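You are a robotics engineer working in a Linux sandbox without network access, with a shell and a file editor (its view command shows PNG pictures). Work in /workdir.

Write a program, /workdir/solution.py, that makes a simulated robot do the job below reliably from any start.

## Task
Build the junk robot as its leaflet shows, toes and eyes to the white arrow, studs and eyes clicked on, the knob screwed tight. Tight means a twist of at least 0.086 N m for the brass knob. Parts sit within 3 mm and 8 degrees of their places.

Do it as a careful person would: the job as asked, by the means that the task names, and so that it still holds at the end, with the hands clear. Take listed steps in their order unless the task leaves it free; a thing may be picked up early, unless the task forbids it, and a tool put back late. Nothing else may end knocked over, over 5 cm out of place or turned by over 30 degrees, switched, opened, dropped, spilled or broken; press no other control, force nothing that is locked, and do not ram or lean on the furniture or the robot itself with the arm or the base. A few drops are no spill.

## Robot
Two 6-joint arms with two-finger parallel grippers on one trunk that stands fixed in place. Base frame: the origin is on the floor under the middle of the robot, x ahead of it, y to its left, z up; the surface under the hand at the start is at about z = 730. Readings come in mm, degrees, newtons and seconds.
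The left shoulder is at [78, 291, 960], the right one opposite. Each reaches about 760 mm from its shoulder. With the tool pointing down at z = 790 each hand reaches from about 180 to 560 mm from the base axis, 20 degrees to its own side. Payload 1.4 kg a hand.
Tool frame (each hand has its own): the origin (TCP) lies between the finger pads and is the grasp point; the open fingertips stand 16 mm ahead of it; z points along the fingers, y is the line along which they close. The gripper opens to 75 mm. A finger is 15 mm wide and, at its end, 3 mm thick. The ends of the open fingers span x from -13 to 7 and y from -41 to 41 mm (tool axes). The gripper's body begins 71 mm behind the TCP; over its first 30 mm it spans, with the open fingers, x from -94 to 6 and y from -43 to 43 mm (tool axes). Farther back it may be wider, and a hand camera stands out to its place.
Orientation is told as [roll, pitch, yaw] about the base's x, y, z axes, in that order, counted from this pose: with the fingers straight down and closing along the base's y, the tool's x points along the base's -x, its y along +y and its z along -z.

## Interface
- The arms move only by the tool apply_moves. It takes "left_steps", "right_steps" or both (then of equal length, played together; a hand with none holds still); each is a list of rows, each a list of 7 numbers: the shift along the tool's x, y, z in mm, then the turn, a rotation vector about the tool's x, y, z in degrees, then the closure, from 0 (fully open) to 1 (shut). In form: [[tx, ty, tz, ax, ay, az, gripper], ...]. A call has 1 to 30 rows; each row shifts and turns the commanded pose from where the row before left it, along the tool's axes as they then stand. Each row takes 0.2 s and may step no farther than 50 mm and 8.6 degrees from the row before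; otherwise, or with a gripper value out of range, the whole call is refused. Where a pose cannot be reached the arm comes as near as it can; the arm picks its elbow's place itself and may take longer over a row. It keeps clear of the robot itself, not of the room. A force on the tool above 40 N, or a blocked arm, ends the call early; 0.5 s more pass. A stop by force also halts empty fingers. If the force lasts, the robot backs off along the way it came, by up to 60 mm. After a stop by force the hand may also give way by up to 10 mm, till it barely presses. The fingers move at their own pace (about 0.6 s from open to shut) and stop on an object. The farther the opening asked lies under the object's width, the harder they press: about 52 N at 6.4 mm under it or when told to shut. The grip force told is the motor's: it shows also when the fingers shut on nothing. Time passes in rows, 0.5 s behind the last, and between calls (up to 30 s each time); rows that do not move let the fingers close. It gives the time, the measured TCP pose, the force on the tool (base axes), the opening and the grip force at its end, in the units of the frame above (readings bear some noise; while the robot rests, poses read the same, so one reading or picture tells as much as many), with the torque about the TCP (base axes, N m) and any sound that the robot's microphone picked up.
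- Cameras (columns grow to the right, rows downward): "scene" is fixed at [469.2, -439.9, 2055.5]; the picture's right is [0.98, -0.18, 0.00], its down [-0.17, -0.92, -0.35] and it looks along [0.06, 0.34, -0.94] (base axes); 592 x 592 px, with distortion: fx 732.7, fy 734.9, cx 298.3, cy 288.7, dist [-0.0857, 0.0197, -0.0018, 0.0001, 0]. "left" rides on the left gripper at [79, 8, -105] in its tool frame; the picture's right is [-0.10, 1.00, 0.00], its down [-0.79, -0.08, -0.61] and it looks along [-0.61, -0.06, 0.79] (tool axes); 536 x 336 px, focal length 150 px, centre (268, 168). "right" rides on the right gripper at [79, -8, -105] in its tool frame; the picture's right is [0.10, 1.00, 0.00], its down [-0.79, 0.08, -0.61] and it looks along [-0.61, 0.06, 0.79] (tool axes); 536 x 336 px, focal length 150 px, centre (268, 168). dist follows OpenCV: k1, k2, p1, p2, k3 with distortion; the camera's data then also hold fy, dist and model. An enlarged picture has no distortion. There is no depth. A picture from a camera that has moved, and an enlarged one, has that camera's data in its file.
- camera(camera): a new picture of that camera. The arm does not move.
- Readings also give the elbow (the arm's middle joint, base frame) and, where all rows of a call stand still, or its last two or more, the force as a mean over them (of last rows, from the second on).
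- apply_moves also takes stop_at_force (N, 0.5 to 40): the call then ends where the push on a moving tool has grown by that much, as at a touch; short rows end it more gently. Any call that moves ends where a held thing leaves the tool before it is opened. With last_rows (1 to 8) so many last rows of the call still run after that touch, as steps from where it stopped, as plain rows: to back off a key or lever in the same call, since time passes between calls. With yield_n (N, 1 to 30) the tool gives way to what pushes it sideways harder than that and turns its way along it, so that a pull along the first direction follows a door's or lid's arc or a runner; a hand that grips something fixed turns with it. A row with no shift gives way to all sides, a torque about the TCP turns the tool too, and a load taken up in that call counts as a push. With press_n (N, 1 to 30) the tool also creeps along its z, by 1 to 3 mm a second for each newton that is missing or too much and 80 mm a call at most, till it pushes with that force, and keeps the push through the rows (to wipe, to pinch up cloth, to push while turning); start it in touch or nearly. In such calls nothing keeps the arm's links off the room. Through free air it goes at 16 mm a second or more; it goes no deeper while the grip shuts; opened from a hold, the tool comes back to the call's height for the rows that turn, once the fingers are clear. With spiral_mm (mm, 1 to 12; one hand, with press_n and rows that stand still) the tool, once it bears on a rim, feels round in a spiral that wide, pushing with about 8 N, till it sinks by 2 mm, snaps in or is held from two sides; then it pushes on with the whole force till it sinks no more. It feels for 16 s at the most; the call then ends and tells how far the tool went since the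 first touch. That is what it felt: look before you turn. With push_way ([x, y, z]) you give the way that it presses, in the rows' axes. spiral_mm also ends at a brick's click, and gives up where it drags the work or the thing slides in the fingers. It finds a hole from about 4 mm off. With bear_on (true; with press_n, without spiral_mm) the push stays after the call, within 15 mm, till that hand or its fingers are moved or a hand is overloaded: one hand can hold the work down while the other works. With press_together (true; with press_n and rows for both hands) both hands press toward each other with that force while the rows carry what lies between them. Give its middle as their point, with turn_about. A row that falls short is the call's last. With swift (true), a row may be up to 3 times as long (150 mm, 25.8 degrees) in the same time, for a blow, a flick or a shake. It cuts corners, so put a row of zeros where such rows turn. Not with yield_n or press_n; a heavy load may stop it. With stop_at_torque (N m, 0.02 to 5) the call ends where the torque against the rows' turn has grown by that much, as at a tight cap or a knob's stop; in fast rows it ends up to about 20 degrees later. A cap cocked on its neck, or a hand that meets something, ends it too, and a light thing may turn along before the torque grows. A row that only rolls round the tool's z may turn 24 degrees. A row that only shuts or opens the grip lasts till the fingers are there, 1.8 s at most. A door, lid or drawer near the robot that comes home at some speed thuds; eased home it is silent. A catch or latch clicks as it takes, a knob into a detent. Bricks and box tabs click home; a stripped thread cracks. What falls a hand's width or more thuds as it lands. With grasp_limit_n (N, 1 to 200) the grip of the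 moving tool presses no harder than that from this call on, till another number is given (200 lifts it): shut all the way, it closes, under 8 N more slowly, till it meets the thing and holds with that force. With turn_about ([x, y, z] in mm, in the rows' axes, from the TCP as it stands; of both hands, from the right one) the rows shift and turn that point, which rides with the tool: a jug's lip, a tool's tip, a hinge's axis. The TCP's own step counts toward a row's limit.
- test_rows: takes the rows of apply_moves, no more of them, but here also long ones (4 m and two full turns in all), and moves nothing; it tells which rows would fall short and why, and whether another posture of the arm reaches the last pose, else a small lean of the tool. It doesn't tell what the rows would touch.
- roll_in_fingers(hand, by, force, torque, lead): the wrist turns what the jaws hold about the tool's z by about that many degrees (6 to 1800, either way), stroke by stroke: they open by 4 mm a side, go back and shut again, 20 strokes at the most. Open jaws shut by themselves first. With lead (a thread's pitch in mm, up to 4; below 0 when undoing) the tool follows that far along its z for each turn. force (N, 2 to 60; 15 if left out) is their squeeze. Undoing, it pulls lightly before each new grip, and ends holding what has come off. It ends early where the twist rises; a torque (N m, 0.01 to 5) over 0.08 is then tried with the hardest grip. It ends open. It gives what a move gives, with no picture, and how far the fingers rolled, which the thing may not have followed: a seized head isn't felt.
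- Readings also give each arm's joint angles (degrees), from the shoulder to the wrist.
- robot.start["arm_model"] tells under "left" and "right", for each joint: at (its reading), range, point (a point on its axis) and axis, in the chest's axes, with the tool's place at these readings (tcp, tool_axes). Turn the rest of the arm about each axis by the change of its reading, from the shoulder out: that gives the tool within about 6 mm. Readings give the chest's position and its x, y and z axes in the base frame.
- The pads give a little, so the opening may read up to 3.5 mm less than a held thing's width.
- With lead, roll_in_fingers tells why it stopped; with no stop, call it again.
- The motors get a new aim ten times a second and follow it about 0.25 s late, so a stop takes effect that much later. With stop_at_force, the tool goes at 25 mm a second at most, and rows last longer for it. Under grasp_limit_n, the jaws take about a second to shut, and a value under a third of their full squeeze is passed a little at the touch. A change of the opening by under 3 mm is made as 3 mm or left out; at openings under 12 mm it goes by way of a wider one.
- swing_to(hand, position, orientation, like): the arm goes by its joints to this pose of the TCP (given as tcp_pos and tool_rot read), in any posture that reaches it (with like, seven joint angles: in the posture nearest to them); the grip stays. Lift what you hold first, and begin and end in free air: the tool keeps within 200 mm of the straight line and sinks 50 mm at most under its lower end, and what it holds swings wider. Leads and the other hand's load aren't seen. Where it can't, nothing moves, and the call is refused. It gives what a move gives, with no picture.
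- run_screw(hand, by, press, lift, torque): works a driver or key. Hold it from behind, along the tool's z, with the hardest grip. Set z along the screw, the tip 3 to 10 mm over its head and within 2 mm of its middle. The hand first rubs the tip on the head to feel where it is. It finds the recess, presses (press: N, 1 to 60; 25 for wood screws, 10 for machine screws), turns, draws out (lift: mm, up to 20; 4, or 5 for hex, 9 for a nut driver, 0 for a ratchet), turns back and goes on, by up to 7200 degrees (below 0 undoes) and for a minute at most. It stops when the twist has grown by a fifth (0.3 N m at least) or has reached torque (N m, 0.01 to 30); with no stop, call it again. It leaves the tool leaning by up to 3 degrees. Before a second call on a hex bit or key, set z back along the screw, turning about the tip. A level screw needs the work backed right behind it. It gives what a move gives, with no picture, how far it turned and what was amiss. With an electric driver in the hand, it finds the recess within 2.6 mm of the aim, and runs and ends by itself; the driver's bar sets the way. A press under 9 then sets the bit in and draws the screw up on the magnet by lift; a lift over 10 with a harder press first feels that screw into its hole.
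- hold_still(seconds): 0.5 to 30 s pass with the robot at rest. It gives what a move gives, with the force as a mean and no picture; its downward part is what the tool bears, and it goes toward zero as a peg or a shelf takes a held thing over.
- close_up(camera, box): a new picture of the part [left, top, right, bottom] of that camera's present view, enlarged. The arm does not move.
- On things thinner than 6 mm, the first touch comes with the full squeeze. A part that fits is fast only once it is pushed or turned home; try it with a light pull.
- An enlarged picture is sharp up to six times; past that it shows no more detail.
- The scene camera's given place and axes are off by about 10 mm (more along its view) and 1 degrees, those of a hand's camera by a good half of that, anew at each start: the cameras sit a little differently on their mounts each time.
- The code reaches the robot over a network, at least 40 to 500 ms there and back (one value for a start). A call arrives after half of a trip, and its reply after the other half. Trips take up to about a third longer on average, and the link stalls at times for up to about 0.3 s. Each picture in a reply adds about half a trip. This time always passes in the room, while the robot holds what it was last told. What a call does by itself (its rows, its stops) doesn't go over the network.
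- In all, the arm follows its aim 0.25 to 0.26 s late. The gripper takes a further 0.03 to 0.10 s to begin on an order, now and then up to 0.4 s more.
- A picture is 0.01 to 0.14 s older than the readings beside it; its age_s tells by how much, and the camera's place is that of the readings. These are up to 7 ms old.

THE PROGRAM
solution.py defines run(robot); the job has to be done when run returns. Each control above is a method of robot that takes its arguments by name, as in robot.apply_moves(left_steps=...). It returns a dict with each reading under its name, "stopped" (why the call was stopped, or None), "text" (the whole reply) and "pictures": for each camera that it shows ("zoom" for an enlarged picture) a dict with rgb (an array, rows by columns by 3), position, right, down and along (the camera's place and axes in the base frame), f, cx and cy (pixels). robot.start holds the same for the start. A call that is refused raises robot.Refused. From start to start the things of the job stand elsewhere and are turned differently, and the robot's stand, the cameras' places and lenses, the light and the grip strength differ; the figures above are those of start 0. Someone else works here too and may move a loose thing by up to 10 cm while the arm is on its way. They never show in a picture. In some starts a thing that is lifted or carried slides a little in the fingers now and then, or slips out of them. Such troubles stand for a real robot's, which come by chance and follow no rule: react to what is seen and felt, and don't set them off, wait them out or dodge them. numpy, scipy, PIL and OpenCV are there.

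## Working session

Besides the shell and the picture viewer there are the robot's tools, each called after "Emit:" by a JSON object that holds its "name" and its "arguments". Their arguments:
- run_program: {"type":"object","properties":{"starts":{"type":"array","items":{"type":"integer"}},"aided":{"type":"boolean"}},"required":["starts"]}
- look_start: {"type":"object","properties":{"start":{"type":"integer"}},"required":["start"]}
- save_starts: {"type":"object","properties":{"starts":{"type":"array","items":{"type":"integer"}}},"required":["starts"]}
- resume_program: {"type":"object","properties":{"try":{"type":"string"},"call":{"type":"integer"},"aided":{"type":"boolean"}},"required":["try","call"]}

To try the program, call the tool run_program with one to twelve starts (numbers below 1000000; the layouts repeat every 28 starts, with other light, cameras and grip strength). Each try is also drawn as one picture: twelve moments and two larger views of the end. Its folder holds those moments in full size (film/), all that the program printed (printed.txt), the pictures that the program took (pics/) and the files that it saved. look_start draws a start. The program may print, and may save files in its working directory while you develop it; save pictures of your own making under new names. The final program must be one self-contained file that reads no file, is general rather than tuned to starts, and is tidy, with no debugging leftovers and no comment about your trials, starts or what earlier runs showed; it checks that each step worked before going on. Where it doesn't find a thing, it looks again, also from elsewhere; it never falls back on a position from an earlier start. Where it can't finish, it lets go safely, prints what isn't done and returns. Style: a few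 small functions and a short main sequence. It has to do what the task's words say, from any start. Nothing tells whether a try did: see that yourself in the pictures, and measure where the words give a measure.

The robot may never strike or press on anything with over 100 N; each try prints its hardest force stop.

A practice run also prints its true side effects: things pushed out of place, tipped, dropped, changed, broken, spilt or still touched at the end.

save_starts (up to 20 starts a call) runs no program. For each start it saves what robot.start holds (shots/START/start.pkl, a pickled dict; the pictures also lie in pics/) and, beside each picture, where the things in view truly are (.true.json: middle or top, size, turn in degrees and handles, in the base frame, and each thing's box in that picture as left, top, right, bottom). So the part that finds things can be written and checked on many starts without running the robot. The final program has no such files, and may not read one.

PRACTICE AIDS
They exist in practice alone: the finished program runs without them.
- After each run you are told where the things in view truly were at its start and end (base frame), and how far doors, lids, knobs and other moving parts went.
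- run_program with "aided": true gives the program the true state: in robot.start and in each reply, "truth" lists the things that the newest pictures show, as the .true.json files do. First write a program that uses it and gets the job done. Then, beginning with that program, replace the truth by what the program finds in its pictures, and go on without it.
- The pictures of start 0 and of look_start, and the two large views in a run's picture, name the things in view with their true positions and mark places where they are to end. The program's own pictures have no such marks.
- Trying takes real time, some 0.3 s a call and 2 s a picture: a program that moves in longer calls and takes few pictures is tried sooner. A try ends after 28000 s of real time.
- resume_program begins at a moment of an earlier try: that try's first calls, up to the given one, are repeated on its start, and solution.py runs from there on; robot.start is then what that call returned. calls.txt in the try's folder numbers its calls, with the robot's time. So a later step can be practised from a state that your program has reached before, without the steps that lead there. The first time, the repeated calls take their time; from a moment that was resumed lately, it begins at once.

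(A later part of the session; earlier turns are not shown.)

```bash
cd /workdir/dev; cat src/9b_skill.py; cat src/9d_job.py
```

```text
# ---------------------------------------------------------------- handling parts

SLIPS = [(), (-3, 0), (3, 0), (-7, 0), (7, 0), (0, -12), (0, 12), (0, -24), (0, 24)]


def locate_hand(cell, arm, point):
    """Correct an arm's pose, and that of the work, on what its camera sees around a point."""
    view, marks = arm.camera.view(point, 130), [cell.board] + cell.resting()
    play = {part: doubt for part, doubt in ((cell.stand, flat(0.5, 1)), (cell.head, flat(0.01, 3))) if part in cell.built()}
    fit([view], marks, {arm.camera: spread(1.2, 0.3)} | play, cell.screens(), (8, 4, 3))
    arm.believe_camera()
    snap("hand", cell, [view], marks)
    notice_changes(cell, view)


def look_at(cell, point, radius, part=None, earlier=()):
    """A picture of a place by the hand that sees it best, from another side than an earlier one. Its camera is a copy."""
    loose, screens = not (part and part.carrier), cell.resting(part) + [cell.board]
    across = point - earlier[0].camera.T[:3, 3] if earlier else 0 * Z if loose else part.T[:3, 2]
    choices = [(*viewpoint(cell, arm, point, across, screens + other.bodies(), other.whole(), loose), arm)
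               for arm, other in (cell.arms, cell.arms[::-1])]
    _, q, arm = max(choices, key=lambda c: c[0])
    if q is None:
        raise Blocked("a part lies where no hand can look at it")
    travel(cell, arm, q)
    locate_hand(cell, arm, point)
    view = arm.camera.view(point, radius)
    view.camera = copy(view.camera)
    return view


def identify(cell, views, guess):
    """The score and the posed kind of part that best explain what two pictures show where a guess lies."""
    def refined(body):
        second = copy(views[1])
        second.camera = copy(second.camera)
        for doubt, reaches in ((1, (30, 10, 5)), (0.5, (8, 4, 3))):
            free = {body: doubt * spread(2, 120 / body.shape.radius), second.camera: doubt * spread(0.7, 0.1)}
            score = fit([views[0], second], [body], free, screens, reaches)[0]
        return score * (0.6 + 0.4 * colour_match([views[0], second], body, screens)), body

    screens = cell.resting() + [cell.board]
    alike = [k for k in dict.fromkeys(p.shape for p in cell.parts if not p.carrier) if 0.6 < k.radius / guess.shape.radius < 1.6]
    rivals = [body for _, body in proposals(cell, views[0], alike, screens)
              if overlap(body, guess) or body.shape is guess.shape and norm(body.centre - guess.centre) < 25]
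    trials = [refined(body) for body in rivals + [copy(guess)]]
    for attempt in range(50):
        trials.sort(key=lambda t: -t[0])
        if trials[0][0] > 0.7 - 0.006 * attempt:
            break
        body = copy(trials[RANDOM.integers(min(3, len(trials)))][1])
        flip = [0 * X, X, Y, Z][attempt % 4] * np.pi
        body.T = body.T @ about(body.shape.centre, flip) @ about(body.shape.centre, RANDOM.normal(0, 0.25, 3))
        trials.append(refined(body))
    log("  tried", attempt, [(b.shape.name[-4:], round(float(s), 2), int(angle(b.T[:3, 2], Z) / DEG)) for s, b in trials[:12:2]])
    return max(trials, key=lambda t: t[0])


def examine(cell, part):
    """Look at a part from two sides to settle how it lies, and whether it is what it was taken for."""
    guess, views = Body(part.shape, part.T), []
    for _ in range(2):
        part.T = guess.T
        views.append(look_at(cell, guess.centre, 1.3 * part.shape.radius + 14, part, views))
    part.T = None
    score, body = identify(cell, views, guess)
    log("examined", part.shape.name, score, body.centre, body.centre - guess.centre)
    snap("exam", cell, views, [body])
    if score < 0.28 or body.shape is not part.shape:
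        cell.phantoms.append(guess)
    if score >= 0.28:
        turn_right_way(views, body, cell.resting())
        part = min((p for p in [part, *cell.parts] if p.shape is body.shape and not p.carrier), key=lambda p: (p.T is not None, p.sure))
        part.T, part.sure = levelled(cell, body), True


def levelled(cell, body):
    """A body's pose, laid flat on the ground if it is nearly so."""
    up = body.T[:3, 2] * np.sign(body.T[2, 2])
    T = about(body.centre, np.cross(up, Z)) @ body.T
    points = apply(T, body.shape.corners)
    drop = (ground(cell, points) - points[:, 2]).max()
    return shift(Z * drop) @ T if angle(up, Z) < 3.5 * DEG and abs(drop) < 4 else body.T


def searching(cell):
    """Pictures of the table: the scene camera's, then the hands', beginning where the first shows least."""
    park(cell)
    view, cell.phantoms = survey(cell), []
    notice_changes(cell, view)
    spots = [[x, y, 0] for y in (-110, 70, -200, 200) for x in (-240, -80, 80, 240)]
    spots = apply(cell.board.T, spots + RANDOM.uniform(-30, 30, (len(spots), 3)) * [1, 1, 0])
    shown = [visible(cell.scene.T[:3, 3], spot + box((-40, 40), (-40, 40), (8,)), cell.screens()).mean() for spot in spots]
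    yield view
    for n in np.argsort(np.add(shown, np.linspace(0, 0.6, len(spots)))):
        with suppress(Blocked):
            yield look_at(cell, spots[n], 110)


def look_round(cell, wanted):
    """Bring what is known of the loose parts up to date, searching with the hands while a wanted kind is missing."""
    for view in searching(cell):
        for _ in range(4):
            recognise(cell, view)
            for part in cell.loose():
                if part.T is not None and not part.sure:
                    with suppress(Blocked):
                        examine(cell, part)
        cell.changed = False
        if not any(p.T is None and p.shape in wanted for p in cell.parts):
            return


def measure(cell, arm, part, doubt):
    """Correct a resting part's pose, and the hand's own, on the hand's picture of it."""
    if part.T is None:
        raise Trouble(f"the {part.shape.name} has been moved")
    before, turn, bodies = part.T, doubt * min(50 / part.shape.radius, 2), [part]
    free = {part: flat(doubt, turn) if abs(part.T[2, 2]) > 0.9999 else spread(doubt, turn), arm.camera: spread(0.5, 0.15)}
    if part.carrier:
        free = {part: spread_in(part.T, [0.1, 0.1, 0.7], [0.1, 0.1, 0.01 if part.shape.plain else turn]),
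                arm.camera: spread(1.2, 0.3)}
    if part.rides(cell.stand):
        bodies += cell.built(part)
    view = arm.camera.view(part.centre + 40 * Z * (part is cell.stand), part.shape.radius + 10 + 15 * (len(bodies) > 1))
    score = fit([view], bodies, free, cell.screens(), (int(doubt * min(14, 500 / part.shape.radius)) + 4, 6, 3))[0]
    arm.believe_camera()
    log("  sees", score, colour_match([view], part, cell.screens()), twist(before, part.T) / spread(1, 1))
    snap("see", cell, [view], bodies)
    if max(score, agreement(view, part, cell.screens()) - 0.04) < 0.26 - 0.04 * min(part.doubts, 3):
        part.T, part.sure, part.doubts = before, False, part.doubts + 1
        raise Trouble(f"the {part.shape.name} does not lie as expected")
    if part in cell.loose() and turn_right_way([view], part, cell.screens()):
        raise Trouble(f"the {part.shape.name} lies the other way round")


def reach_for(cell, grip, part):
    """Bring the open fingers round a part."""
    arm = grip.arm
    spare = next((s for s in (24, 18) if room(cell, grip, part.T, None, s + 4) > 1), 12)
    set_fingers(cell, arm, min(grip.width + spare, 75))
    travel(cell, arm, arm.solve(shift(Z * 25) @ part.T @ grip.local))
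    locate_hand(cell, arm, part.centre)
    for height, doubt in ((7, 2.0), (0, 0.7)):
        measure(cell, arm, part, doubt)
        arm.go(shift(Z * height) @ part.T @ grip.local, 10, free=height > 0)
    arm.trim(part.T @ grip.local, [Z * 12], Z, 1.2, 0.9)


def pick(cell, grip, part):
    """Take hold of a part."""
    arm = grip.arm
    reach_for(cell, grip, part)
    arm.grip(0, grasp_limit_n=FIRM)
    log("  gap", arm.gap, grip.width, arm.force)
    if abs(arm.gap - grip.width) > 4.5:
        raise Trouble(f"the {part.shape.name} is not between the fingers")
    arm.held, arm.clicks = part, 0
    part.attach(arm.camera)
    part.T = shift(-arm.T[:3, 1] * (arm.hold @ grip.local)[1, 3]) @ part.T


def check_hold(cell, arm):
    """Measure how the part sits in the fingers."""
    def attempt(slip):
        part.T, doubt = slipped(arm, *slip), 2 if slip else 1
        score = fit([view], [part], {part: slipping(arm, doubt)}, cell.screens(), (20 * doubt, 8 * doubt, 6, 3))[0]
        return score - norm(np.array(slip)) / 400

    part, before = arm.held, arm.held.local
    view = arm.camera.view(part.centre, part.shape.radius + 10)
    score = keep_best([part], attempt, SLIPS, 0.5)
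    log("  hold", score, twist(arm.mount @ before, arm.hold) / spread(1, 1))
    snap("hold", cell, [view], [part])
    if score < 0.25 or arm.gap < 2:
        part.local = before
        raise Trouble(f"the {part.shape.name} has slipped")


def slipped(arm, depth=0, swing=0):
    """The held part's pose had it moved as the hand's own camera hardly shows: along its sight, or round between the pads."""
    T = about(apply(arm.T, 11 * Z), arm.T[:3, 1] * swing * DEG) @ arm.held.T
    return shift(depth * unit(T[:3, 3] - arm.camera.T[:3, 3])) @ T


def slipping(arm, doubt):
    """The spread of a held part's pose: between the pads it slides and swings more easily than across them."""
    return spread_in(arm.T, [1.5, 0.7, 1.5], np.array([2, 3, 2]) * min(1, 40 / arm.held.shape.radius)) * doubt ** 2


def lift(cell, grip, part):
    log("take", part.shape.name, grip.arm.side, "lean", angle(grip.local[:3, 2], -Z) / DEG * np.sign(-grip.local[2, 0]), part.centre)
    pick(cell, grip, part)
    grip.arm.go(shift(Z * 25) @ grip.arm.T, 12)
    check_hold(cell, grip.arm)
    grip.local = inv(grip.arm.hold)


def let_go(cell, arm, carrier=None):
    """Open the fingers as far as there is room."""
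    part, gap = arm.held, arm.gap
    part.attach(carrier)
    arm.held = None
    if part is cell.stand:
        part.T = pose(rot(Z * heading(part.T[:, 0])), [*part.T[:2, 3], cell.board.T[2, 3]])
    arm.grip(next((gap + s for s in (18, 12) if clearance(fingers(arm.T, gap + s + 3), cell.resting(part)) > 0), gap + 8))


def withdraw(cell, arm):
    """Draw a hand back into the open."""
    way = escape(arm, arm.q, cell.obstacles(arm) + cell.other(arm).whole())[1:]
    if way:
        arm.glide(way, 10)


def lay_down(cell, arm, T):
    part = arm.held
    travel(cell, arm, arm.solve(shift(Z * 18) @ T @ inv(arm.hold)))
    locate_hand(cell, arm, part.centre)
    with suppress(Trouble):
        check_hold(cell, arm)
    arm.go(shift(-Z) @ T @ inv(arm.hold), 7, free=False)
    log("  laid", twist(T, part.T) / spread(1, 1), arm.force)
    let_go(cell, arm)
    part.T, part.regrips = shift((part.centre - apply(T, part.shape.centre)) * [1, 1, 0]) @ T, part.regrips + 1
    withdraw(cell, arm)
    if abs(T[2, 2]) > 0.9999:
        measure(cell, arm, part, 2.0)
    else:
        part.sure, cell.changed = False, True


def hover(cell, arm, part, T, gap):
    """Bring the fingertips to just over a pose in which they are at a part. Returns that pose, newly measured."""
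    set_fingers(cell, arm, gap)
    travel(cell, arm, arm.solve(shift(Z * 22) @ T))
    before = part.centre
    locate_hand(cell, arm, part.centre)
    measure(cell, arm, part, 2.0)
    T = shift(part.centre - before) @ T
    arm.go(shift(Z * 9) @ T, 8)
    if part.carrier:
        with suppress(Trouble):
            measure(cell, arm, part, 1.0)
    arm.trim(shift(Z * 9) @ T, [Z * 16], Z, 1.2, 6)
    return T


def drag(cell, part, arm, start, pull, gap, force):
    """Drag a part along with the fingertips, then look where it has got to."""
    log("drag", part.shape.name, arm.side, start[:3, 3], pull, force, arm.solve(start) / DEG)
    start = shift(Z * -10) @ hover(cell, arm, part, start, gap)
    arm.go(start, 8, free=False)
    way = [arm.solve(shift(step) @ start) for step in np.linspace(0, pull, 6)]
    arm.glide([q - force * arm.sway(q, Z * 16)[:, 2] / STIFFNESS for q in way], 7, False)
    arm.go(shift(Z * 45) @ arm.T, 12)
    part.T = None
    look_round(cell, [part.shape])


def move_aside(cell, part):
    """Pick a part up and lay it down in easy reach, upright or else as it lies. Returns whether that can be done."""
    holds = free_grips(cell, part, 12)
    for rests in (None, [part.T[:3, :3]]) if holds else ():
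        grip, place = way_aside(cell, part, holds, rests)
        if grip:
            lift(cell, grip, part)
            lay_down(cell, grip.arm, place)
            return True
    return False


def bring_near(cell, part):
    """Do one thing that makes a part easier to take: move it, drag it, or clear a neighbour away."""
    def hinders(other):
        T, other.T = other.T, None
        takeable = free_grips(cell, part, 1) or best_drag(cell, part)
        other.T = T
        return bool(takeable)

    if part.regrips < 6 and move_aside(cell, part):
        return
    if way := best_drag(cell, part):
        return drag(cell, part, *way)
    neighbours = sorted(cell.loose(), key=lambda p: norm(p.centre - part.centre) - p.shape.radius)[:4]
    neighbours = [p for p in neighbours if p is not part and p.sure and p.regrips < 3 and norm(p.centre - part.centre) < 220]
    if not any(move_aside(cell, p) for p in sorted(neighbours, key=hinders, reverse=True)):
        raise Trouble(f"the {part.shape.name} is out of reach")


def gather(cell):
    """Bring near those parts that would be out of reach behind the finished robot."""
    for _ in range(10):
        cell.fixed.append(Body(TOWER, cell.stand.T))
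        hidden = [p for p in cell.loose() if p is not cell.tin and p.sure and len(free_grips(cell, p, 2)) < 2]
        cell.fixed.pop()
        if not hidden:
            return
        bring_near(cell, min(hidden, key=lambda p: (not free_grips(cell, p, 1), awkwardness(cell, p, p.T))))


def turn_stand(cell, wanted):
    """Slide the stand round on the spot, by the lid of the tin."""
    stand = cell.stand
    for _ in range(6):
        plans = ((*turning_grip(cell, stand, wanted, pull), pull) for pull in (drawn_in(cell), 0 * X))
        grip, turn, pull = next((plan for plan in plans if plan[0]), [None] * 3) if abs(wanted) > 7 * DEG else [None] * 3
        if grip is None:
            return
        log("turn stand", grip.arm.side, turn / DEG, wanted / DEG, pull)
        pick(cell, grip, stand)
        arm, start = grip.arm, stand.T
        if any(pull):
            arm.go(shift(pull) @ arm.T, 6, free=False)
        arm.circle(stand.T[:3, 3], turn, 12)
        let_go(cell, arm)
        measure(cell, arm, stand, 2.5)
        withdraw(cell, arm)
        wanted -= turn + wrap(heading(stand.T[:, 0]) - heading(start[:, 0]) - turn)
    raise Trouble("the stand does not turn")


def leaflet(cell):
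    """The seats, in the leaflet's order."""
    stand, tin, head = cell.stand, cell.tin, cell.head
    return [*[Seat(kind, stand, (x, 0, z), 98.2 - z) for kind, z in ((SHOE, 16), (REEL, 28), (CHINA, 60)) for x in (-19, 19)],
            Seat(TIN, stand, (0, 0, 74), 24.2),
            *[Seat(STUD, tin, (x, 0, 70), 7) for x in (-29, 29)],
            Seat(COG, tin, (0, -22, 42), 15, FRONT),
            *[Seat(LIMB, tin, (37 * s, 0, 49), 20, rot(Z * s * np.pi / 2) @ FRONT) for s in (-1, 1)],
            Seat(COLLAR, tin, (0, 0, 70), 94.4), Seat(HEAD, tin, (0, 0, 82), 82.4),
            *[Seat(EYEBALL, head, (x, -18, 23), 7, FRONT) for x in (12.5, -12.5)],
            *[Seat(kind, tin, (0, 0, z), 164.4 - z) for kind, z in ((DOME, 118), (BLUE, 140), (KNOB, 154))]]


def get_ready(cell):
    """Find the board, learn how the cameras and the arms are off, and find the parts."""
    find_board(cell)
    for arm in cell.arms:
        arm.resync()
        measure_mount(arm)
    persist(cell, park)
    align_scene(cell)
    for arm in cell.arms:
        persist(cell, calibrate, arm)
    persist(cell, look_round, [part.shape for part in cell.parts])


def persist(cell, step, *arguments):
    """Try a step until it has worked, shunning the postures in which it failed."""
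    for arm in cell.arms:
        arm.mishaps = []
    for _ in range(np.clip(cell.patience, 2, 8)):
        try:
            for arm in cell.arms:
                arm.resync()
            free_hands(cell)
            return step(cell, *arguments)
        except Exception as trouble:
            print(f"Trying again: {trouble}")
            cell.changed, cell.patience = True, cell.patience - 1
            for arm in cell.arms:
                arm.mishaps.append(arm.q)
    raise Trouble("too many mishaps")


def agenda(seats):
    """The seats in order; those whose parts may have shifted meanwhile come up again."""
    head, knob = next(seat for seat in seats if seat.kind is HEAD), seats[-1]
    return seats[:-3] + [head] + seats[-3:] + [head, knob] * 2 + [seat for seat in seats if seat.kind in (COG, LIMB)]


def run(robot):
    cell = Cell(robot)
    steps = agenda(cell.seats)
    try:
        get_ready(cell)
        while steps:
            persist(cell, mount, steps[0])
            steps.pop(0)
        print("The junk robot is built.")
    except Trouble as trouble:
        print(f"Giving up ({trouble}). Not done:", ", ".join(seat.kind.name for seat in cell.seats if seat in steps))
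    with suppress(Trouble):
        persist(cell, park)
```

```bash
cd /workdir/dev; cat src/9c_seat.py
```

```text
# ---------------------------------------------------------------- putting parts on

def look_at_work(cell, arm, seat):
    """Measure, with both hands' cameras, how the held part stands to its peg. Returns whether both pictures bear that out."""
    def attempt(variant):
        lost, slip = variant
        for view in views * lost:
            fit([view], bodies[1:], {view.camera: spread(3.5, 0.3)}, cell.screens(), (70, 24, 8, 4))
        if slip:
            part.T = slipped(arm, *slip)
            fit(views, [part], {part: slipping(arm, 1.3)}, cell.screens(), (24, 10, 5))
        fit(views, bodies, free, cell.screens(), (10, 5, 3, 3))
        matches = [agreement(view, body, cell.screens()) for view in views for body in bodies[:2]]
        return 0.6 * min(matches) + 0.4 * np.mean(matches) - 0.02 * bool(slip) - 0.05 * lost

    part, watcher = arm.held, cell.other(arm)
    views = [a.camera.view(part.T[:3, 3], 55 if part.shape is TIN else 34) for a in (arm, watcher)]
    bodies = [part, seat.host] + cell.built(seat.host)
    if fit(views[:1], [part], {part: slipping(arm, 0.4)}, cell.screens(), (12, 5, 3))[0] < 0.3:
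        check_hold(cell, arm)
    swivel = {cell.head: flat(0.01, 8)} if seat.host is cell.head else {}
    fit(views, bodies, {arm.camera: spread(0.8, 0.25)} | swivel, cell.screens(), (35, 12, 6) if swivel else (20, 6))
    free = {part: spread(0.5, 0.4 if part.shape is TIN else 1), arm.camera: spread(0.5, 0.1),
            watcher.camera: spread(0.8, 0.1), cell.head if swivel else cell.stand: flat(0.01, 0.7)}
    score = keep_best(list(free), attempt, [(lost, slip) for slip in SLIPS for lost in (0, 1)], 0.44)
    arm.believe_camera()
    log("  work", score, seat.from_tip(part), np.cross(seat.at()[:3, 2], part.T[:3, 2]) / DEG, arm.force)
    snap("work", cell, views, bodies)
    return score > 0.33


def squared(part, seat, out):
    """The pose on the seat's axis that is nearest to how the part is turned now."""
    T = seat.at(out)
    return T @ pose(rot(Z * heading((inv(T) @ part.T)[:, 0]))) if part.shape.swing else T


def bring(cell, grip, seat):
    """Carry the held part to just off the tip of its peg. Returns how far out it is to be let go."""
    arm, part = grip.arm, grip.arm.held
    cost, turn, release = mountings(cell, grip, part, seat)
    log("  mounting", cost, release)
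    if turn is None:
        raise Trouble(f"the {part.shape.name} cannot be seated as it is held")
    postures = [arm.solve(seat.at(out) @ turn @ grip.local) for out in (seat.peg + 12, release)]
    if turn[2, 2] < 0:
        part.T = part.shape.flipped(part.T, Y)
    tip = seat.at(seat.peg)[:3, 3]
    with suppress(Blocked):
        watch(cell, arm, postures, tip)
    travel(cell, arm, postures[0])
    watch(cell, arm, postures, tip)
    check_hold(cell, arm)
    for a in (cell.other(arm), arm):
        locate_hand(cell, a, tip)
    return release


def line_up(cell, arm, seat):
    """Trim the wrist until a stroke of one joint takes the held part onto the peg. Returns that stroke for a mm."""
    part = arm.held
    holes = [-19 * X, 19 * X] if part.shape is TIN else [0 * X]
    for n in range(7):
        seen = look_at_work(cell, arm, seat)
        at, before, axis = seat.from_tip(part), arm.q, seat.at()[:3, 2]
        stroke, way = arm.stroke(arm.q, arm.hold[:3, 3], -axis)
        if n < 3 and (norm(at[:2]) > 9 or at[2] > 20 or angle(axis, part.T[:3, 2]) > 2.5 * DEG):
            arm.go(shift(-13 * way) @ squared(part, seat, seat.peg) @ inv(arm.hold), 8)
            continue
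        goal = arm.solve(squared(part, seat, seat.peg - 0.5) @ inv(arm.hold)) - stroke * max(at[2], 6)
        arm.trim(arm.tool(goal), apply(arm.hold, holes), way, 0.35 + 0.2 * (n > 0), 4)
        if arm.q is before or n > 2 and not seen:
            break
    if not seen:
        raise Trouble(f"the {seat.kind.name} and its peg do not show as expected")
    return stroke


def on_peg(seat, at):
    return -at[2] > {KNOB: 2, STUD: 2.5, EYEBALL: 4.1}.get(seat.kind, 3.5) and norm(at[:2]) < 3.5 - at[2] / 15


def coax(arm, seat):
    """Push the held part gently onto its peg, wiggling it; an eye toward the rod, so that the head does not turn."""
    way = unit(seat.at(2)[:3, 3] - apply(seat.host.T, Z * seat.local[2, 3])) if seat.level else Z
    arm.push(-way * (2.8 if seat.level else 5), arm.hold[:3, 3], 1.4 if seat.level else 2.5)


def ease_off(cell, arm, seat, stroke, rest):
    """Draw the hand back while the other's camera has the host pushed off its rest; rocking back would shake the part off."""
    for _ in range(4):
        lean = (apply(cell.other(arm).camera.T, rest) - seat.host.centre) @ seat.at()[:3, 2]
        log("  lean", lean)
        if lean < 1.2 or not on_peg(seat, seat.from_tip(arm.held)):
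            return
        arm.glide([arm.q - stroke * min(lean, 2.5)], 3, False)
        look_at_work(cell, arm, seat)


def thread(cell, arm, seat):
    """Start the held part onto its peg: by strokes of one joint, and by coaxing where it sticks."""
    for _ in range(4):
        stroke, at = line_up(cell, arm, seat), seat.from_tip(arm.held)
        rest = apply(inv(cell.other(arm).camera.T), seat.host.centre)
        for n in range(5):
            if n < 2 or at[2] > 1.5:
                arm.glide([arm.q + stroke * (at[2] + min(seat.peg - 1.5, 8) + n / 2)], 4, False)
            else:
                coax(arm, seat)
            look_at_work(cell, arm, seat)
            before, at = at, seat.from_tip(arm.held)
            if on_peg(seat, at) and seat.kind is EYEBALL:
                ease_off(cell, arm, seat, stroke, rest)
                at, rest = seat.from_tip(arm.held), apply(inv(cell.other(arm).camera.T), seat.host.centre)
            if on_peg(seat, at):
                return
            if norm(at[:2]) > 1.6 + abs(at[2]) / 5 or n > 1 and at[2] > before[2] - 0.4:
                break
        arm.glide([arm.q - stroke * (14 - at[2])], 6, False)
    raise Trouble(f"the {seat.kind.name} does not go onto its peg")


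def askew(seat, part):
    """By how much a part on a seat has to be turned to face the front."""
    return heading((inv(part.T) @ seat.at())[:, 0])


def slide(cell, arm, seat, release):
    """Move the held part along its peg until it is about so far out, coaxing it where it sticks."""
    part, most = arm.held, 20
    wanted = release - seat.peg + (8 if seat.kind is KNOB else 1 if seat.level else 5)
    for beyond in (3, 4, 7, 7, 10):
        at = seat.from_tip(part)
        if at[2] < wanted or not on_peg(seat, at):
            break
        step = min(at[2] - wanted + beyond, most)
        arm.go(squared(part, seat, seat.peg + at[2] - step) @ inv(arm.hold), 6, free=False)
        look_at_work(cell, arm, seat)
        most = 99 if at[2] - seat.from_tip(part)[2] > 0.6 * step else 20
        if most == 20 and seat.from_tip(part)[2] > wanted + 3 and not seat.level:
            coax(arm, seat)
            look_at_work(cell, arm, seat)
    if seat.kind in (SHOE, HEAD):
        if abs(askew(seat, part)) > 3 * DEG:
            arm.circle(part.T[:3, 3], askew(seat, part), 8)
        arm.trim(seat.at() @ inv(arm.hold), apply(arm.hold, [20 * X, -20 * X]), Z, 0.9, 100)


def drive_home(cell, arm, seat, release):
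    """Work the held part down its peg as its kind needs it."""
    with suppress(Trouble):
        if seat.kind not in (STUD, EYEBALL):
            slide(cell, arm, seat, release)
        for force, wiggle in ((24, 0), (33, 2)):
            if seat.kind is STUD and not arm.clicks:
                arm.push(-Z * force, arm.hold[:3, 3], wiggle)


def leave(cell, arm, seat):
    """Let go of the held part on its peg."""
    seat.part, seat.fast = arm.held, seat.kind in (STUD, EYEBALL) and arm.clicks > 0
    out = np.clip(seat.peg + seat.from_tip(arm.held)[2], 0, seat.peg if seat.level or seat.kind is KNOB else 1.5)
    if seat.kind is EYEBALL:
        arm.grip(0, grasp_limit_n=2)
    let_go(cell, arm, seat.host)
    withdraw(cell, arm)
    seat.part.T = squared(seat.part, seat, out) if seat.kind.plain else seat.at(out)


def press(cell, seat):
    """Click a stud home under the fingertips."""
    def cost(arm, T):
        poses = shift(Z * 22) @ T, T
        return arm.strain(np.array(poses)).mean() + (1 + T[2, 2]) + max(4 * np.exp(-tip_room(cell, arm, P, 4, stud) / 3) for P in poses)

    stud = seat.part
    trials = [(arm, fingertips_at(arm, apply(stud.T, 11 * Z), RANDOM.uniform(0, 60), 40)) for arm in cell.arms * 150]
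    arm, T = min(trials, key=lambda t: cost(*t))
    if cost(arm, T) > 4:
        raise Trouble("no hand can press the stud")
    T, arm.clicks = hover(cell, arm, stud, shift(T[:3, 2] * [-3, -3, 0]) @ T, 4), 0
    arm.go(shift(-4 * Z) @ T, 5, free=False)
    for force in (24, 31, 36):
        if not arm.clicks:
            arm.push(-Z * force, Z * 16)
    seat.fast, seat.pressed = arm.clicks > 0, True
    log("  pressed", arm.clicks, apply(inv(stud.T), apply(arm.T, Z * 16)))
    snap("press", cell, [arm.camera.view(stud.centre, 40)], [stud])
    arm.go(shift(Z * 22) @ T, 8)


def pinch(cell, seat):
    """Click an eye home by squeezing it and the head between the fingers."""
    head, middle = cell.head, apply(seat.local, -12 * Z)
    grips = [Grip(arm, tool_on(middle, bearing, lean), 49) for arm in cell.arms for bearing in (90, 270) for lean in range(-90, 91, 5)]
    costs = [grip.arm.strain(shift(Z * 25) @ head.T @ grip.local) for grip in grips]
    costs = [cost + (crowding(cell, grip, head.T, head) if cost < np.inf else 0) for cost, grip in zip(costs, grips)]
    if min(costs) == np.inf:
        raise Trouble("no hand can pinch the eye")
    grip = grips[np.argmin(costs)]
    reach_for(cell, grip, head)
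    grip.arm.clicks = 0
    grip.arm.grip(0, grasp_limit_n=FIRM)
    log("  pinch", grip.arm.side, min(costs), grip.arm.gap)
    seat.fast, seat.pressed = grip.arm.clicks > 0, abs(grip.arm.gap - 45.3) < 0.9
    grip.arm.grip(66)
    withdraw(cell, grip.arm)


def twirl(cell, grip, knob, turn, squeeze, pace):
    """Give the knob one stroke; the squeeze limits the twist, as the pads slip. Returns the twist read at its end."""
    arm = grip.arm
    arm.trim(knob.T @ grip.local, [Z * 12], Z, 2, 2.5)
    arm.grip(0, grasp_limit_n=squeeze)
    torque = arm.circle(knob.T[:3, 3], turn, pace, -1.3 * turn)[arm.side + "_moment"][2]
    arm.grip(grip.width + 16)
    done = heading((inv(knob.T) @ arm.T @ inv(grip.local))[:, 0])
    log("  stroke", squeeze, done / DEG, torque)
    arm.glide([arm.solve(knob.T @ pose(rot(Z * t)) @ grip.local) for t in np.linspace(done, 0, 6)[1:]], 38)
    measure(cell, arm, knob, 1.0)
    return torque


def screw(cell, seat):
    """Run the knob down in a light grip until it sinks no more, then tighten it in short firm strokes."""
    knob, outs, light, firm = seat.part, [np.inf] * 3, [], []
    grip, turn = turning_grip(cell, knob, -130 * DEG)
    if grip is None:
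        raise Trouble("no grip turns the knob")
    reach_for(cell, grip, knob)
    while len(outs) < 6 or outs[-1] < outs[-3] + turn / 20:
        light.append(twirl(cell, grip, knob, turn, 8, 32))
        outs.append(seat.peg + seat.from_tip(knob)[2])
        log("  out", outs[-1])
    for squeeze in range(28, 44, 2):
        if not seat.fast and outs[-1] < 3:
            firm.append(twirl(cell, grip, knob, max(turn, -30 * DEG), squeeze, 10) - min(np.median(light), 0.03))
            locate_hand(cell, grip.arm, cell.tin.centre)
            measure(cell, grip.arm, knob, 1.0)
            seat.fast = len(firm) > 1 and min(firm[-2:]) > TIGHT and np.mean(firm[-2:]) > 1.35 * TIGHT
    withdraw(cell, grip.arm)


def put_on(cell, grip, seat):
    """Take the held part onto its peg and leave it there."""
    arm, release = grip.arm, bring(cell, grip, seat)
    thread(cell, arm, seat)
    drive_home(cell, arm, seat, release)
    at = seat.from_tip(arm.held)
    if seat.kind is not STUD and not arm.clicks and not on_peg(seat, at * [0.6, 0.6, 1] - 1.5 * Z):
        arm.go(shift(seat.at()[:3, 2] * (14 - at[2])) @ arm.T, 6, free=False)
        raise Trouble(f"the {seat.kind.name} has come off its peg")
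    leave(cell, arm, seat)


def misfit(cell, seat):
    """Look at the part on a seat: how far out along the peg it is, and by how much it is turned."""
    def attempt(start):
        body.T = seat.at(start[0]) @ pose(rot(Z * start[1] * DEG))
        free = {body: spread_in(body.T, [0.3, 0.3, 1.5], [1, 1, 6])} | {view.camera: spread(0.2, 0.03) for view in views}
        score = fit(views, [body] + built, free, reaches=(18, 6, 3))[0]
        return score * np.sqrt(colour_match(views, body, built)) - abs(start[1]) / 3000

    part, body, built = seat.part, Body(seat.kind, None), cell.built(seat.part)
    most = {SHOE: 180, HEAD: 180, LIMB: 100}.get(seat.kind, 0)
    spins = [0] + [sense * spin for spin in range(15, most, 20) for sense in (-1, 1)]
    for outs in [[0]] + [np.arange(0, seat.peg + 2, 4)] * 2:
        middle, views = apply(seat.at(np.mean(outs)), part.shape.centre), []
        for _ in range(2):
            views.append(look_at(cell, middle, part.shape.radius + 18 + max(outs) / 2, part, views))
        for view in views:
            keep_best([view.camera], lambda doubt: fit([view], built, {view.camera: doubt * spread(0.6, 0.15)}, [part],
                                                       (10 * doubt, 6, 3)).sum() - doubt / 50, (1, 3))
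        starts = [(out, spin) for out in outs for spin in spins[:5]] + [(0, spin) for spin in spins[5:]]
        score = keep_best([body] + [view.camera for view in views], attempt, starts, 0.55)
        off = inv(seat.at()) @ body.T
        log("  seat", score, off[:3, 3], rotvec(off[:3, :3]) / DEG)
        snap("seat", cell, views, [body] + built)
        if score > 0.33:
            part.T = seat.at(off[2, 3] * (seat.level or off[2, 3] > HOME)) @ pose(rot(Z * heading(off[:, 0]) * (part is not cell.tin)))
            return off[2, 3], 0 if part.shape.plain else heading(off[:, 0])
    search_for(cell, seat)
    raise Trouble(f"the {seat.kind.name} does not show on its peg")


def search_for(cell, seat):
    """Free a seat if its part is found to lie elsewhere."""
    part, local, known = seat.part, seat.part.local, len(cell.loose(seat.kind))
    part.carrier = part.local = None
    try:
        look_round(cell, [seat.kind])
    finally:
        if part.T is not None and part.sure and len(cell.loose(seat.kind)) > known:
            seat.part, seat.pressed = None, False
        else:
            part.carrier, part.local = seat.host, local


def adjust(cell, seat):
    """Take hold of a part on its peg again and move it home."""
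    part = seat.part
    if seat.kind in (SHOE, HEAD) and abs(askew(seat, part)) > 8 * DEG:
        grip = turning_grip(cell, part, askew(seat, part))[0]
    else:
        grip = min(free_grips(cell, part, 6), key=lambda g: g[0], default=(0, None))[1]
    seat.play = min(seat.play + DEG, 6.5 * DEG)
    if grip:
        pick(cell, grip, part)
        drive_home(cell, grip.arm, seat, 0)
        leave(cell, grip.arm, seat)


def fetch(cell, seat):
    """Get a part for a seat into a hand, so held that it can be put on."""
    for _ in range(8):
        if cell.changed:
            look_round(cell, [seat.kind])
        part, grip, place = next_move(cell, seat)
        if grip is None and part.regrips > 1 and awkwardness(cell, part, part.T) + seat.kind.tilt(part.T) < 0.7:
            raise Trouble(f"no hand can seat the {seat.kind.name}")
        if grip is None:
            bring_near(cell, part)
            continue
        lift(cell, grip, part)
        if place is None:
            return grip
        lay_down(cell, grip.arm, place)
    raise Trouble(f"no way to take the {seat.kind.name}")


def prepare(cell, seat):
    """Arrange the work for a seat. The stand is turned for the eyes early, as the head covers the lid that turns it."""
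    if seat.kind is TIN:
        cell.site = cell.stand.T[:3, 3]
        gather(cell)
    elif seat.kind in (STUD, COG, LIMB):
        turn_stand(cell, best_turn(cell, seat))
    elif seat.kind is COLLAR:
        turn_stand(cell, best_turn(cell, Seat(EYEBALL, cell.tin, (0, -18, 105), 7, FRONT)))


def mount(cell, seat):
    """Bring a part onto a seat and see to it that it is home."""
    finish = {STUD: press, EYEBALL: pinch, KNOB: screw}.get(seat.kind, adjust)
    if cell.changed:
        look_round(cell, [seat.kind])
    if not seat.part:
        prepare(cell, seat)
        put_on(cell, fetch(cell, seat), seat)
        if finish is not adjust and not seat.fast:
            finish(cell, seat)
    for _ in range(4):
        if seat.fast:
            seat.part.T = squared(seat.part, seat, 0)
            return
        out, turn = misfit(cell, seat)
        if out < HOME and abs(turn) < seat.play if finish is adjust else seat.pressed and out < 0.7:
            return
        finish(cell, seat)
        if seat.kind is HEAD:
            cell.seats[-1].fast = False
    raise Trouble(f"the {seat.kind.name} is not home")


def set_down(cell, arm):
    """Lay the held part on the board: as it should lie or, failing that, as it is held."""
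    holds = [(0, Grip(arm, inv(arm.hold), arm.gap))]
    for rests in (None, [DOWN @ arm.hold[:3, :3]]):
        grip, place = way_aside(cell, arm.held, holds, rests)
        if grip:
            return lay_down(cell, arm, place)
    raise Trouble(f"no free place for the {arm.held.shape.name}")


def free_hands(cell):
    """Let go safely of whatever the hands still hold."""
    for arm in cell.arms:
        if arm.opening == 0:
            arm.grip(0)
            if arm.held not in (None, cell.stand) and arm.gap < 2:
                arm.held.carrier = arm.held.local = arm.held = None
            if arm.held is cell.stand:
                let_go(cell, arm)
            elif arm.held:
                set_down(cell, arm)
            else:
                arm.grip(arm.gap + 14)
```

```bash
cd /workdir/dev; cat lab.py; cat exp2.py; cat t_press.py; cat build.sh; cat smoke.py
```

```text
"""dev harness: call counting, checkpoints, overlays"""
from dv import *
import traceback,io
cv2.setNumThreads(1)
SHAPES={id(v):k for k,v in vars(main).items() if isinstance(v,Shape)}
class Bot:
    cap=limit=1e9
    def __init__(s,robot): s._r=robot;s.n=0;s.start=robot.start;s.Refused=robot.Refused;s.clock=0;s.last=None
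    def __getattr__(s,name):
        def f(**k):
            if s.n>s.limit or time.time()-T0>s.cap: raise Stop()
            s.n+=1
            try: r=getattr(s._r,name)(**k)
            except s.Refused: _log('REFUSED',name);raise
            s.clock=r.get('clock',s.clock);s.last=r
            for l in r['text'].split('\n'):
                if any(w in l.lower() for w in('sound','heard','click','thud','crack','short','meet')): _log('SOUND',l[:200])
            return r
        return f
BOT=None;OUT=None
class Pk(pickle.Pickler):
    def persistent_id(s,o): return 'bot' if isinstance(o,Bot) else SHAPES.get(id(o)) if isinstance(o,Shape) else None
class Un(pickle.Unpickler):
    def persistent_load(s,k): return BOT if k=='bot' else getattr(main,k)
def ckpt(*o):
    Pk(open(f'ck{BOT.n}.pkl','wb')).dump((BOT.n,o));_log(f'== ckpt clock {BOT.clock:.0f} cpu {time.process_time():.0f} real {time.time()-T0:.0f}')
def load(path):
    n,o=Un(open(path,'rb')).load()
    if BOT: BOT.n=n
    return o
def begin(robot):
    global BOT,T0;BOT=Bot(robot);T0=time.time();os.makedirs('ov',exist_ok=True);os.makedirs('st',exist_ok=True);return BOT
def _snap(tag,cell,views,bodies):
    Image.fromarray(np.hstack([label(draw(v,bodies,cell.screens())[:336],f'{BOT.n} {tag}') for v in views])).save(f'ov/{BOT.n:04}_{tag}.jpg',quality=88)
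def _log(*a): print(f'#{BOT.n if BOT else 0}',*[np.round(x,2) if isinstance(x,(float,np.floating,np.ndarray)) else x for x in a],flush=True,file=OUT)
main.snap=snap=_snap;main.log=log=_log
def pack(v): return dict(rgb=v.rgb,f=v.f,cx=v.middle[0]+.5,cy=v.middle[1]+.5,T=v.camera.T.copy(),cam=v.camera.name,gain=v.camera.gain.copy())

_play,_glide=Arm.play,Arm.glide
def _rec(x): pickle.dump(x,open('moves.pkl','ab'))
def play(s,commands,**o):
    q,t=s.q,s.told;r=_play(s,commands,**o)
    _rec(dict(n=BOT.n,side=s.side,q0=q,told=t,cmd=np.array(commands),q1=s.q,f=s.force,m=r[s.side+'_moment'],held=s.held and s.held.shape.name,o=o,by=sys._getframe(1).f_code.co_name,goal=getattr(s,'_goal',None),lead=s.lead.copy(),stopped=r['stopped']));s._goal=None
    return r
def glide(s,way,*a,**o):
    s._goal=(way[-1],a,o);return _glide(s,way,*a,**o)
Arm.play,Arm.glide=play,glide
def resume(robot,path):
    global CELL;begin(robot);cell,seats=load('/workdir/runs/'+path);CELL=cell
    return cell,seats

_zoom=Camera.zoom;CELL=None
_init=Cell.__init__
def init(s,r):
    global CELL;_init(s,r);CELL=s
Cell.__init__=init
class Pk2(Pk):
    def persistent_id(s,o): return 'Z' if isinstance(o,np.ndarray) and o.size>50000 else Pk.persistent_id(s,o)
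def zoom(s,*a):
    v=_zoom(s,*a)
    if CELL and os.path.isdir('st'):
        Pk2(open(f'st/{BOT.n}.pkl','wb')).dump((CELL,s.name,v.f,v.middle,cv2.imencode('.png',v.rgb)[1].tobytes()))
    return v
Camera.zoom=zoom
def up(cell):
    for a in cell.arms:
        if not hasattr(a,'aim'): a.aim=frames(a.told)[-1]
    return cell
def state(run,*ns,frozen=False):
    """cell as it was at the last of these pictures, and the views"""
    o=[Un(open(f'/workdir/runs/{run}/st/{n}.pkl','rb')).load() for n in ns];cell=o[-1][0]
    cam=lambda c,name:next(x for x in [c.scene]+[a.camera for a in c.arms] if x.name==name)
    return cell,[View(dict(rgb=cv2.imdecode(np.frombuffer(png,np.uint8),1),f=f,cx=m[0]+.5,cy=m[1]+.5),cam(c if frozen else cell,name)) for c,name,f,m,png in o]


class Stop(BaseException): pass
def whole(robot,path=None,which=None,cap=115):
    """the whole job with checkpoints; the long log goes to log.txt"""
    global OUT;import resource
    OUT=open('log.txt','w');notes=[];Bot.cap=cap*60
    def say(*a):
        if sys.exc_info()[1] is not None and not isinstance(sys.exc_info()[1],(Trouble,Stop)): traceback.print_exc(file=OUT);notes.append('BUG')
        _log('!!',*a);notes.append(f'#{BOT.n} '+' '.join(map(str,a)).replace('Trying again: ','').replace('the ','')[:48])
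    main.print=say;done=0
    try:
        if path: cell,seats=resume(robot,path)
        else: cell=Cell(begin(robot));seats=cell.seats;get_ready(cell);ckpt(cell,seats)
        for s in agenda(seats) if which is None else [seats[i] for i in which]:
            _log('==== seat',seats.index(s),s.kind.name);Bot.limit=BOT.n+500
            try: persist(cell,mount,s);done+=1
            except (Trouble,Stop):
                say('GAVE UP',s.kind.name);Bot.limit=1e9;cell.changed=True
                if s.kind not in (STUD,COG,LIMB,EYEBALL) or seats[-1].part or time.time()-T0>Bot.cap: break
            ckpt(cell,seats)
        persist(cell,park)
    except Stop: notes.append('TIME CAP')
    except Exception: traceback.print_exc(file=OUT);OUT.flush();notes.append(traceback.format_exc(limit=-1)[-300:])
    print('; '.join(notes)[-500:]);print(f'done {done} cpu {time.process_time():.0f} real {time.time()-T0:.0f} MB {resource.getrusage(0).ru_maxrss//1024}')
def moves(run):
    f=open(f'/workdir/runs/{run}/moves.pkl','rb');o={}
    try:
        while 1: m=pickle.load(f);o[m['n']]=m
    except EOFError: return o
from lab import *
import lab
def run(robot):
    main.log=lambda*a:0
    cell=Cell(begin(robot));find_board(cell)
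    for arm in cell.arms: arm.resync();measure_mount(arm)
    park(cell);align_scene(cell)
    for arm in cell.arms: calibrate(cell,arm)
    for p in cell.loose(LIMB): examine(cell,p)
    ckpt(cell,cell.seats)
    limbs=sorted(cell.loose(LIMB),key=lambda p:-p.centre[0])
    for part,force,end,roll in [(limbs[1],f,e,r) for f,e,r in[(4,0,0),(4,1,0),(4,0,1),(4,1,1),(8,0,0),(8,1,1),(8,0,1)]]:
      try:
        trials=[]
        for arm in cell.arms*1500:
            top=apply(part.T,[0,[-5.5,-60][end],12*(part.T[2,2]>0)])
            T=fingertips_at(arm,top,RANDOM.uniform(20,65),85);pull=unit((arm.shoulder-top)*[1,1,0])*12
            if (abs(T[2,1])>.6 if roll else abs(T[2,1])<.1) and leeway(arm.solve(T))>DEG and ground(cell,top+pull)<=ground(cell,top):
                trials.append((arm.strain(T)+norm(top-arm.shoulder)/50,arm,T,pull,end))
        _,arm,T,pull,end=next(t for t in sorted(trials,key=lambda t:t[0]) if all(tip_room(cell,t[1],shift(t[3]*s)@t[2],2,part)>1 for s in(0,.5,1)))
        log('press',arm.side,'end',end,'F',force,'roll',roll,angle(T[:3,2],-Z)/DEG)
        T=hover(cell,arm,part,T,2);before=part.T
        arm.go(shift(-Z)@T,5,free=False)
        way=[arm.solve(shift(s)@T) for s in np.linspace(0,pull,6)]
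        way=[q+(-Z*force)@arm.sway(q,Z*16).T/STIFFNESS for q in way]
        arm.glide(way[:1],8,False);a=apply(arm.T,Z*16);snap('press',cell,[arm.camera.view(part.centre,60)],[part])
        arm.glide(way[1:],6,False);log('tip moved',apply(arm.T,Z*16)-a,arm.force);snap('press',cell,[arm.camera.view(part.centre,60)],[part])
        arm.go(shift(Z*45)@arm.T,12)
        part.T=shift(pull/2)@part.T;examine(cell,part)
        log('RESULT',*[apply(part.T,[0,y,6])-apply(before,[0,y,6]) for y in(0,-60)])
      except Exception: traceback.print_exc(file=sys.stdout)
from t_plan import *
def trial(cell,part,tag):
    print(tag,part.shape.name[-3:],part.centre.round(),end=': ');t0=time.process_time()
    for n in range(6):
        if len(free_grips(cell,part,2))>1: print('OK',end='');break
        w=best_drag(cell,part)
        if not w:
            nb=[p for p in cell.loose() if p is not part and norm(p.centre-part.centre)<220 and free_grips(cell,p,1)]
            if not nb: print('FAIL',end='');break
            for p in nb: p.T=None
            print('clear',len(nb),end=' ');continue
        arm,T,pull,gap,F=w;print(f'({arm.side[0]} F{F} {pull[:2].round()} lean{angle(T[:3,2],-Z)/DEG:.0f} q6 {arm.solve(T)[5]/DEG:.0f})',end=' ')
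        part.T=shift(.85*pull)@part.T;settle(cell,part,part.centre+Z*1000)
    print(' cpu %.0f'%(time.process_time()-t0),flush=True)
if __name__=='__main__':
  for k in eval(sys.argv[1]):
    for off in([0,0,0],[-25,0,0]):
        cell=world(k)
        for a in cell.arms: a.errors[:3]=off;a.refresh()
        trial(cell,max(cell.loose(LIMB),key=lambda p:p.centre[0]),f'{k} {off[0]}')
#!/bin/bash
cd /workdir/dev; python3 - <<'P'
import glob
open('main.py','w').write('\n\n\n'.join(open(f).read().strip('\n') for f in sorted(glob.glob('src/*.py')))+'\n')
P
python3 lint.py main.py | grep -v " in top"
"""kinematic fake robot that shows the believed world: catches python errors"""
from t_plan import *
import lab
RGB={n:tuple(float(x) for x in np.clip(np.exp(np.array([c[0],0,c[1]])-(c[0]+c[1])/3+np.clip((c[3]+c[4])/2,-1.5,1))*140-12,0,255)) for n,c in COLOURS.items()}
class Sim:
    Refused=KeyError
    def __init__(s,k):
        s.cell=world(k);s.start=Fake(k).start;s.q={a.side:a.q for a in s.cell.arms};s.c=dict(s.q);s.gap=dict(left=75,right=75);s.last={}
    def reply(s,**k):
        r=dict(heard="snap"*int(min(s.gap.values())<3 or any(46<g<47 for g in s.gap.values())),stopped=None,text='',clock=0,**k)
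        for a in s.cell.arms:
            T=frames(s.q[a.side])[-1];r.update({a.side+'_tcp_pos':T[:3,3]+a.shoulder,a.side+'_tool_rot':Rotation.from_matrix(T[:3,:3]@DOWN).as_euler('xyz',degrees=True),a.side+'_finger_gap':s.gap[a.side],a.side+'_contact_force':[0,0,0],a.side+'_moment':[0,0,.2],a.side+'_grasp_force':0})
        return r
    def swing_to(s,hand,**k): s.c[hand]=s.q[hand];return s.reply()
    def hold_still(s,**k): return s.reply()
    def apply_moves(s,**k):
        for a in s.cell.arms:
            for r in k.get(a.side+'_steps',[]):
                r=np.array(r);assert norm(r[:3])<50 and norm(r[3:6])<8.6 and 0<=r[6]<=1,r
                c=s.c[a.side]=joints(frames(s.c[a.side])[-1]@pose(rot(r[3:6]*DEG),r[:3]));s.q[a.side]=np.clip(s.q[a.side],c-FRICTION,c+FRICTION);g=75*(1-r[6])
                if g<s.gap[a.side] and not a.held:
                    P=np.vstack([apply(inv(a.tool(s.q[a.side]))@p.T,p.shape.skin[:,:3]) for p in s.cell.resting()]);P=P[(abs(P[:,1])<s.gap[a.side]/2)&(P[:,2]<16)&(P[:,2]>-20)&(abs(P[:,0])<7)]
                    g=max(g,np.ptp(P[:,1]) if len(P) else 0)
                if not a.held or g>s.gap[a.side]: s.gap[a.side]=g
        return s.reply()|({'stopped':'torque'} if k.get('stop_at_torque',0)>.11 else {})
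    def close_up(s,camera,box):
        cam={'scene':s.cell.scene,'left':s.cell.arms[0].camera,'right':s.cell.arms[1].camera}[camera];z=cam.size[0]/(box[2]-box[0]);d=cam.data
        p=dict(rgb=np.full((*cam.size[::-1],3),(80,110,90),np.uint8),f=d['f']*z,cx=(d['cx']-box[0])*z,cy=(d['cy']-box[1])*z);v=View(p,cam)
        s.last.update({q:q.T for q in s.cell.parts if q.T is not None})
        paint(v,[s.cell.board],p['rgb'],RGB);paint(v,[b for b in s.cell.screens() if b is not s.cell.board]+[Body(q.shape,shift([-30,-20,0])@s.last[q]) for q in s.cell.parts if q.T is None],p['rgb'],RGB|{'any':(170,110,70)})
        return s.reply(pictures={'zoom':p})
_fit=main.fit
def fit(views,bodies,free,*a,**k):
    L=[b.local for b in free];r=_fit(views,bodies,free,*a,**k)
    if sys._getframe(1).f_code.co_name in('proposals','examine'): return r
    for b,l in zip(free,L): b.local=l
    return np.maximum(r,.9)
main.fit=fit;main.pupil_shown=main.heel_shown=lambda *a:0
_cm=main.colour_match
main.colour_match=lambda *a:_cm(*a) if sys._getframe(1).f_code.co_name in('credit','examine') else max(_cm(*a),.5)
def fake(k):
    s=Sim(k);os.makedirs('/workdir/tmp/smoke',exist_ok=True);os.chdir('/workdir/tmp/smoke');bot=begin(s);main.snap=lambda*a:0;lab._rec=lambda x:0;main.log=lab._log
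    for o in [s.cell.scene,*s.cell.arms,*[a.camera for a in s.cell.arms]]: o.robot=bot
    for a in s.cell.arms: park(s.cell,a)
    return s.cell
if __name__=='__main__':
    cell=fake(int(sys.argv[1]));seats=cell.seats;a,b=map(int,sys.argv[2:4])
    for s in seats[:a]: s.part=p=cell.loose(s.kind)[0];p.T=s.at();p.attach(s.host)
    cell.site=cell.stand.T[:3,3];cell.parts[5].sure=False;look_round(cell,[SHOE])
    _s=main.screw
    def screw(c,s): s.part.T=s.at(1);_s(c,s)
    main.screw=screw
    for s in agenda(seats)[a:b]: mount(cell,s)
    import resource;print(resource.getrusage(0).ru_maxrss//1024)
    print('smoke ok')
```

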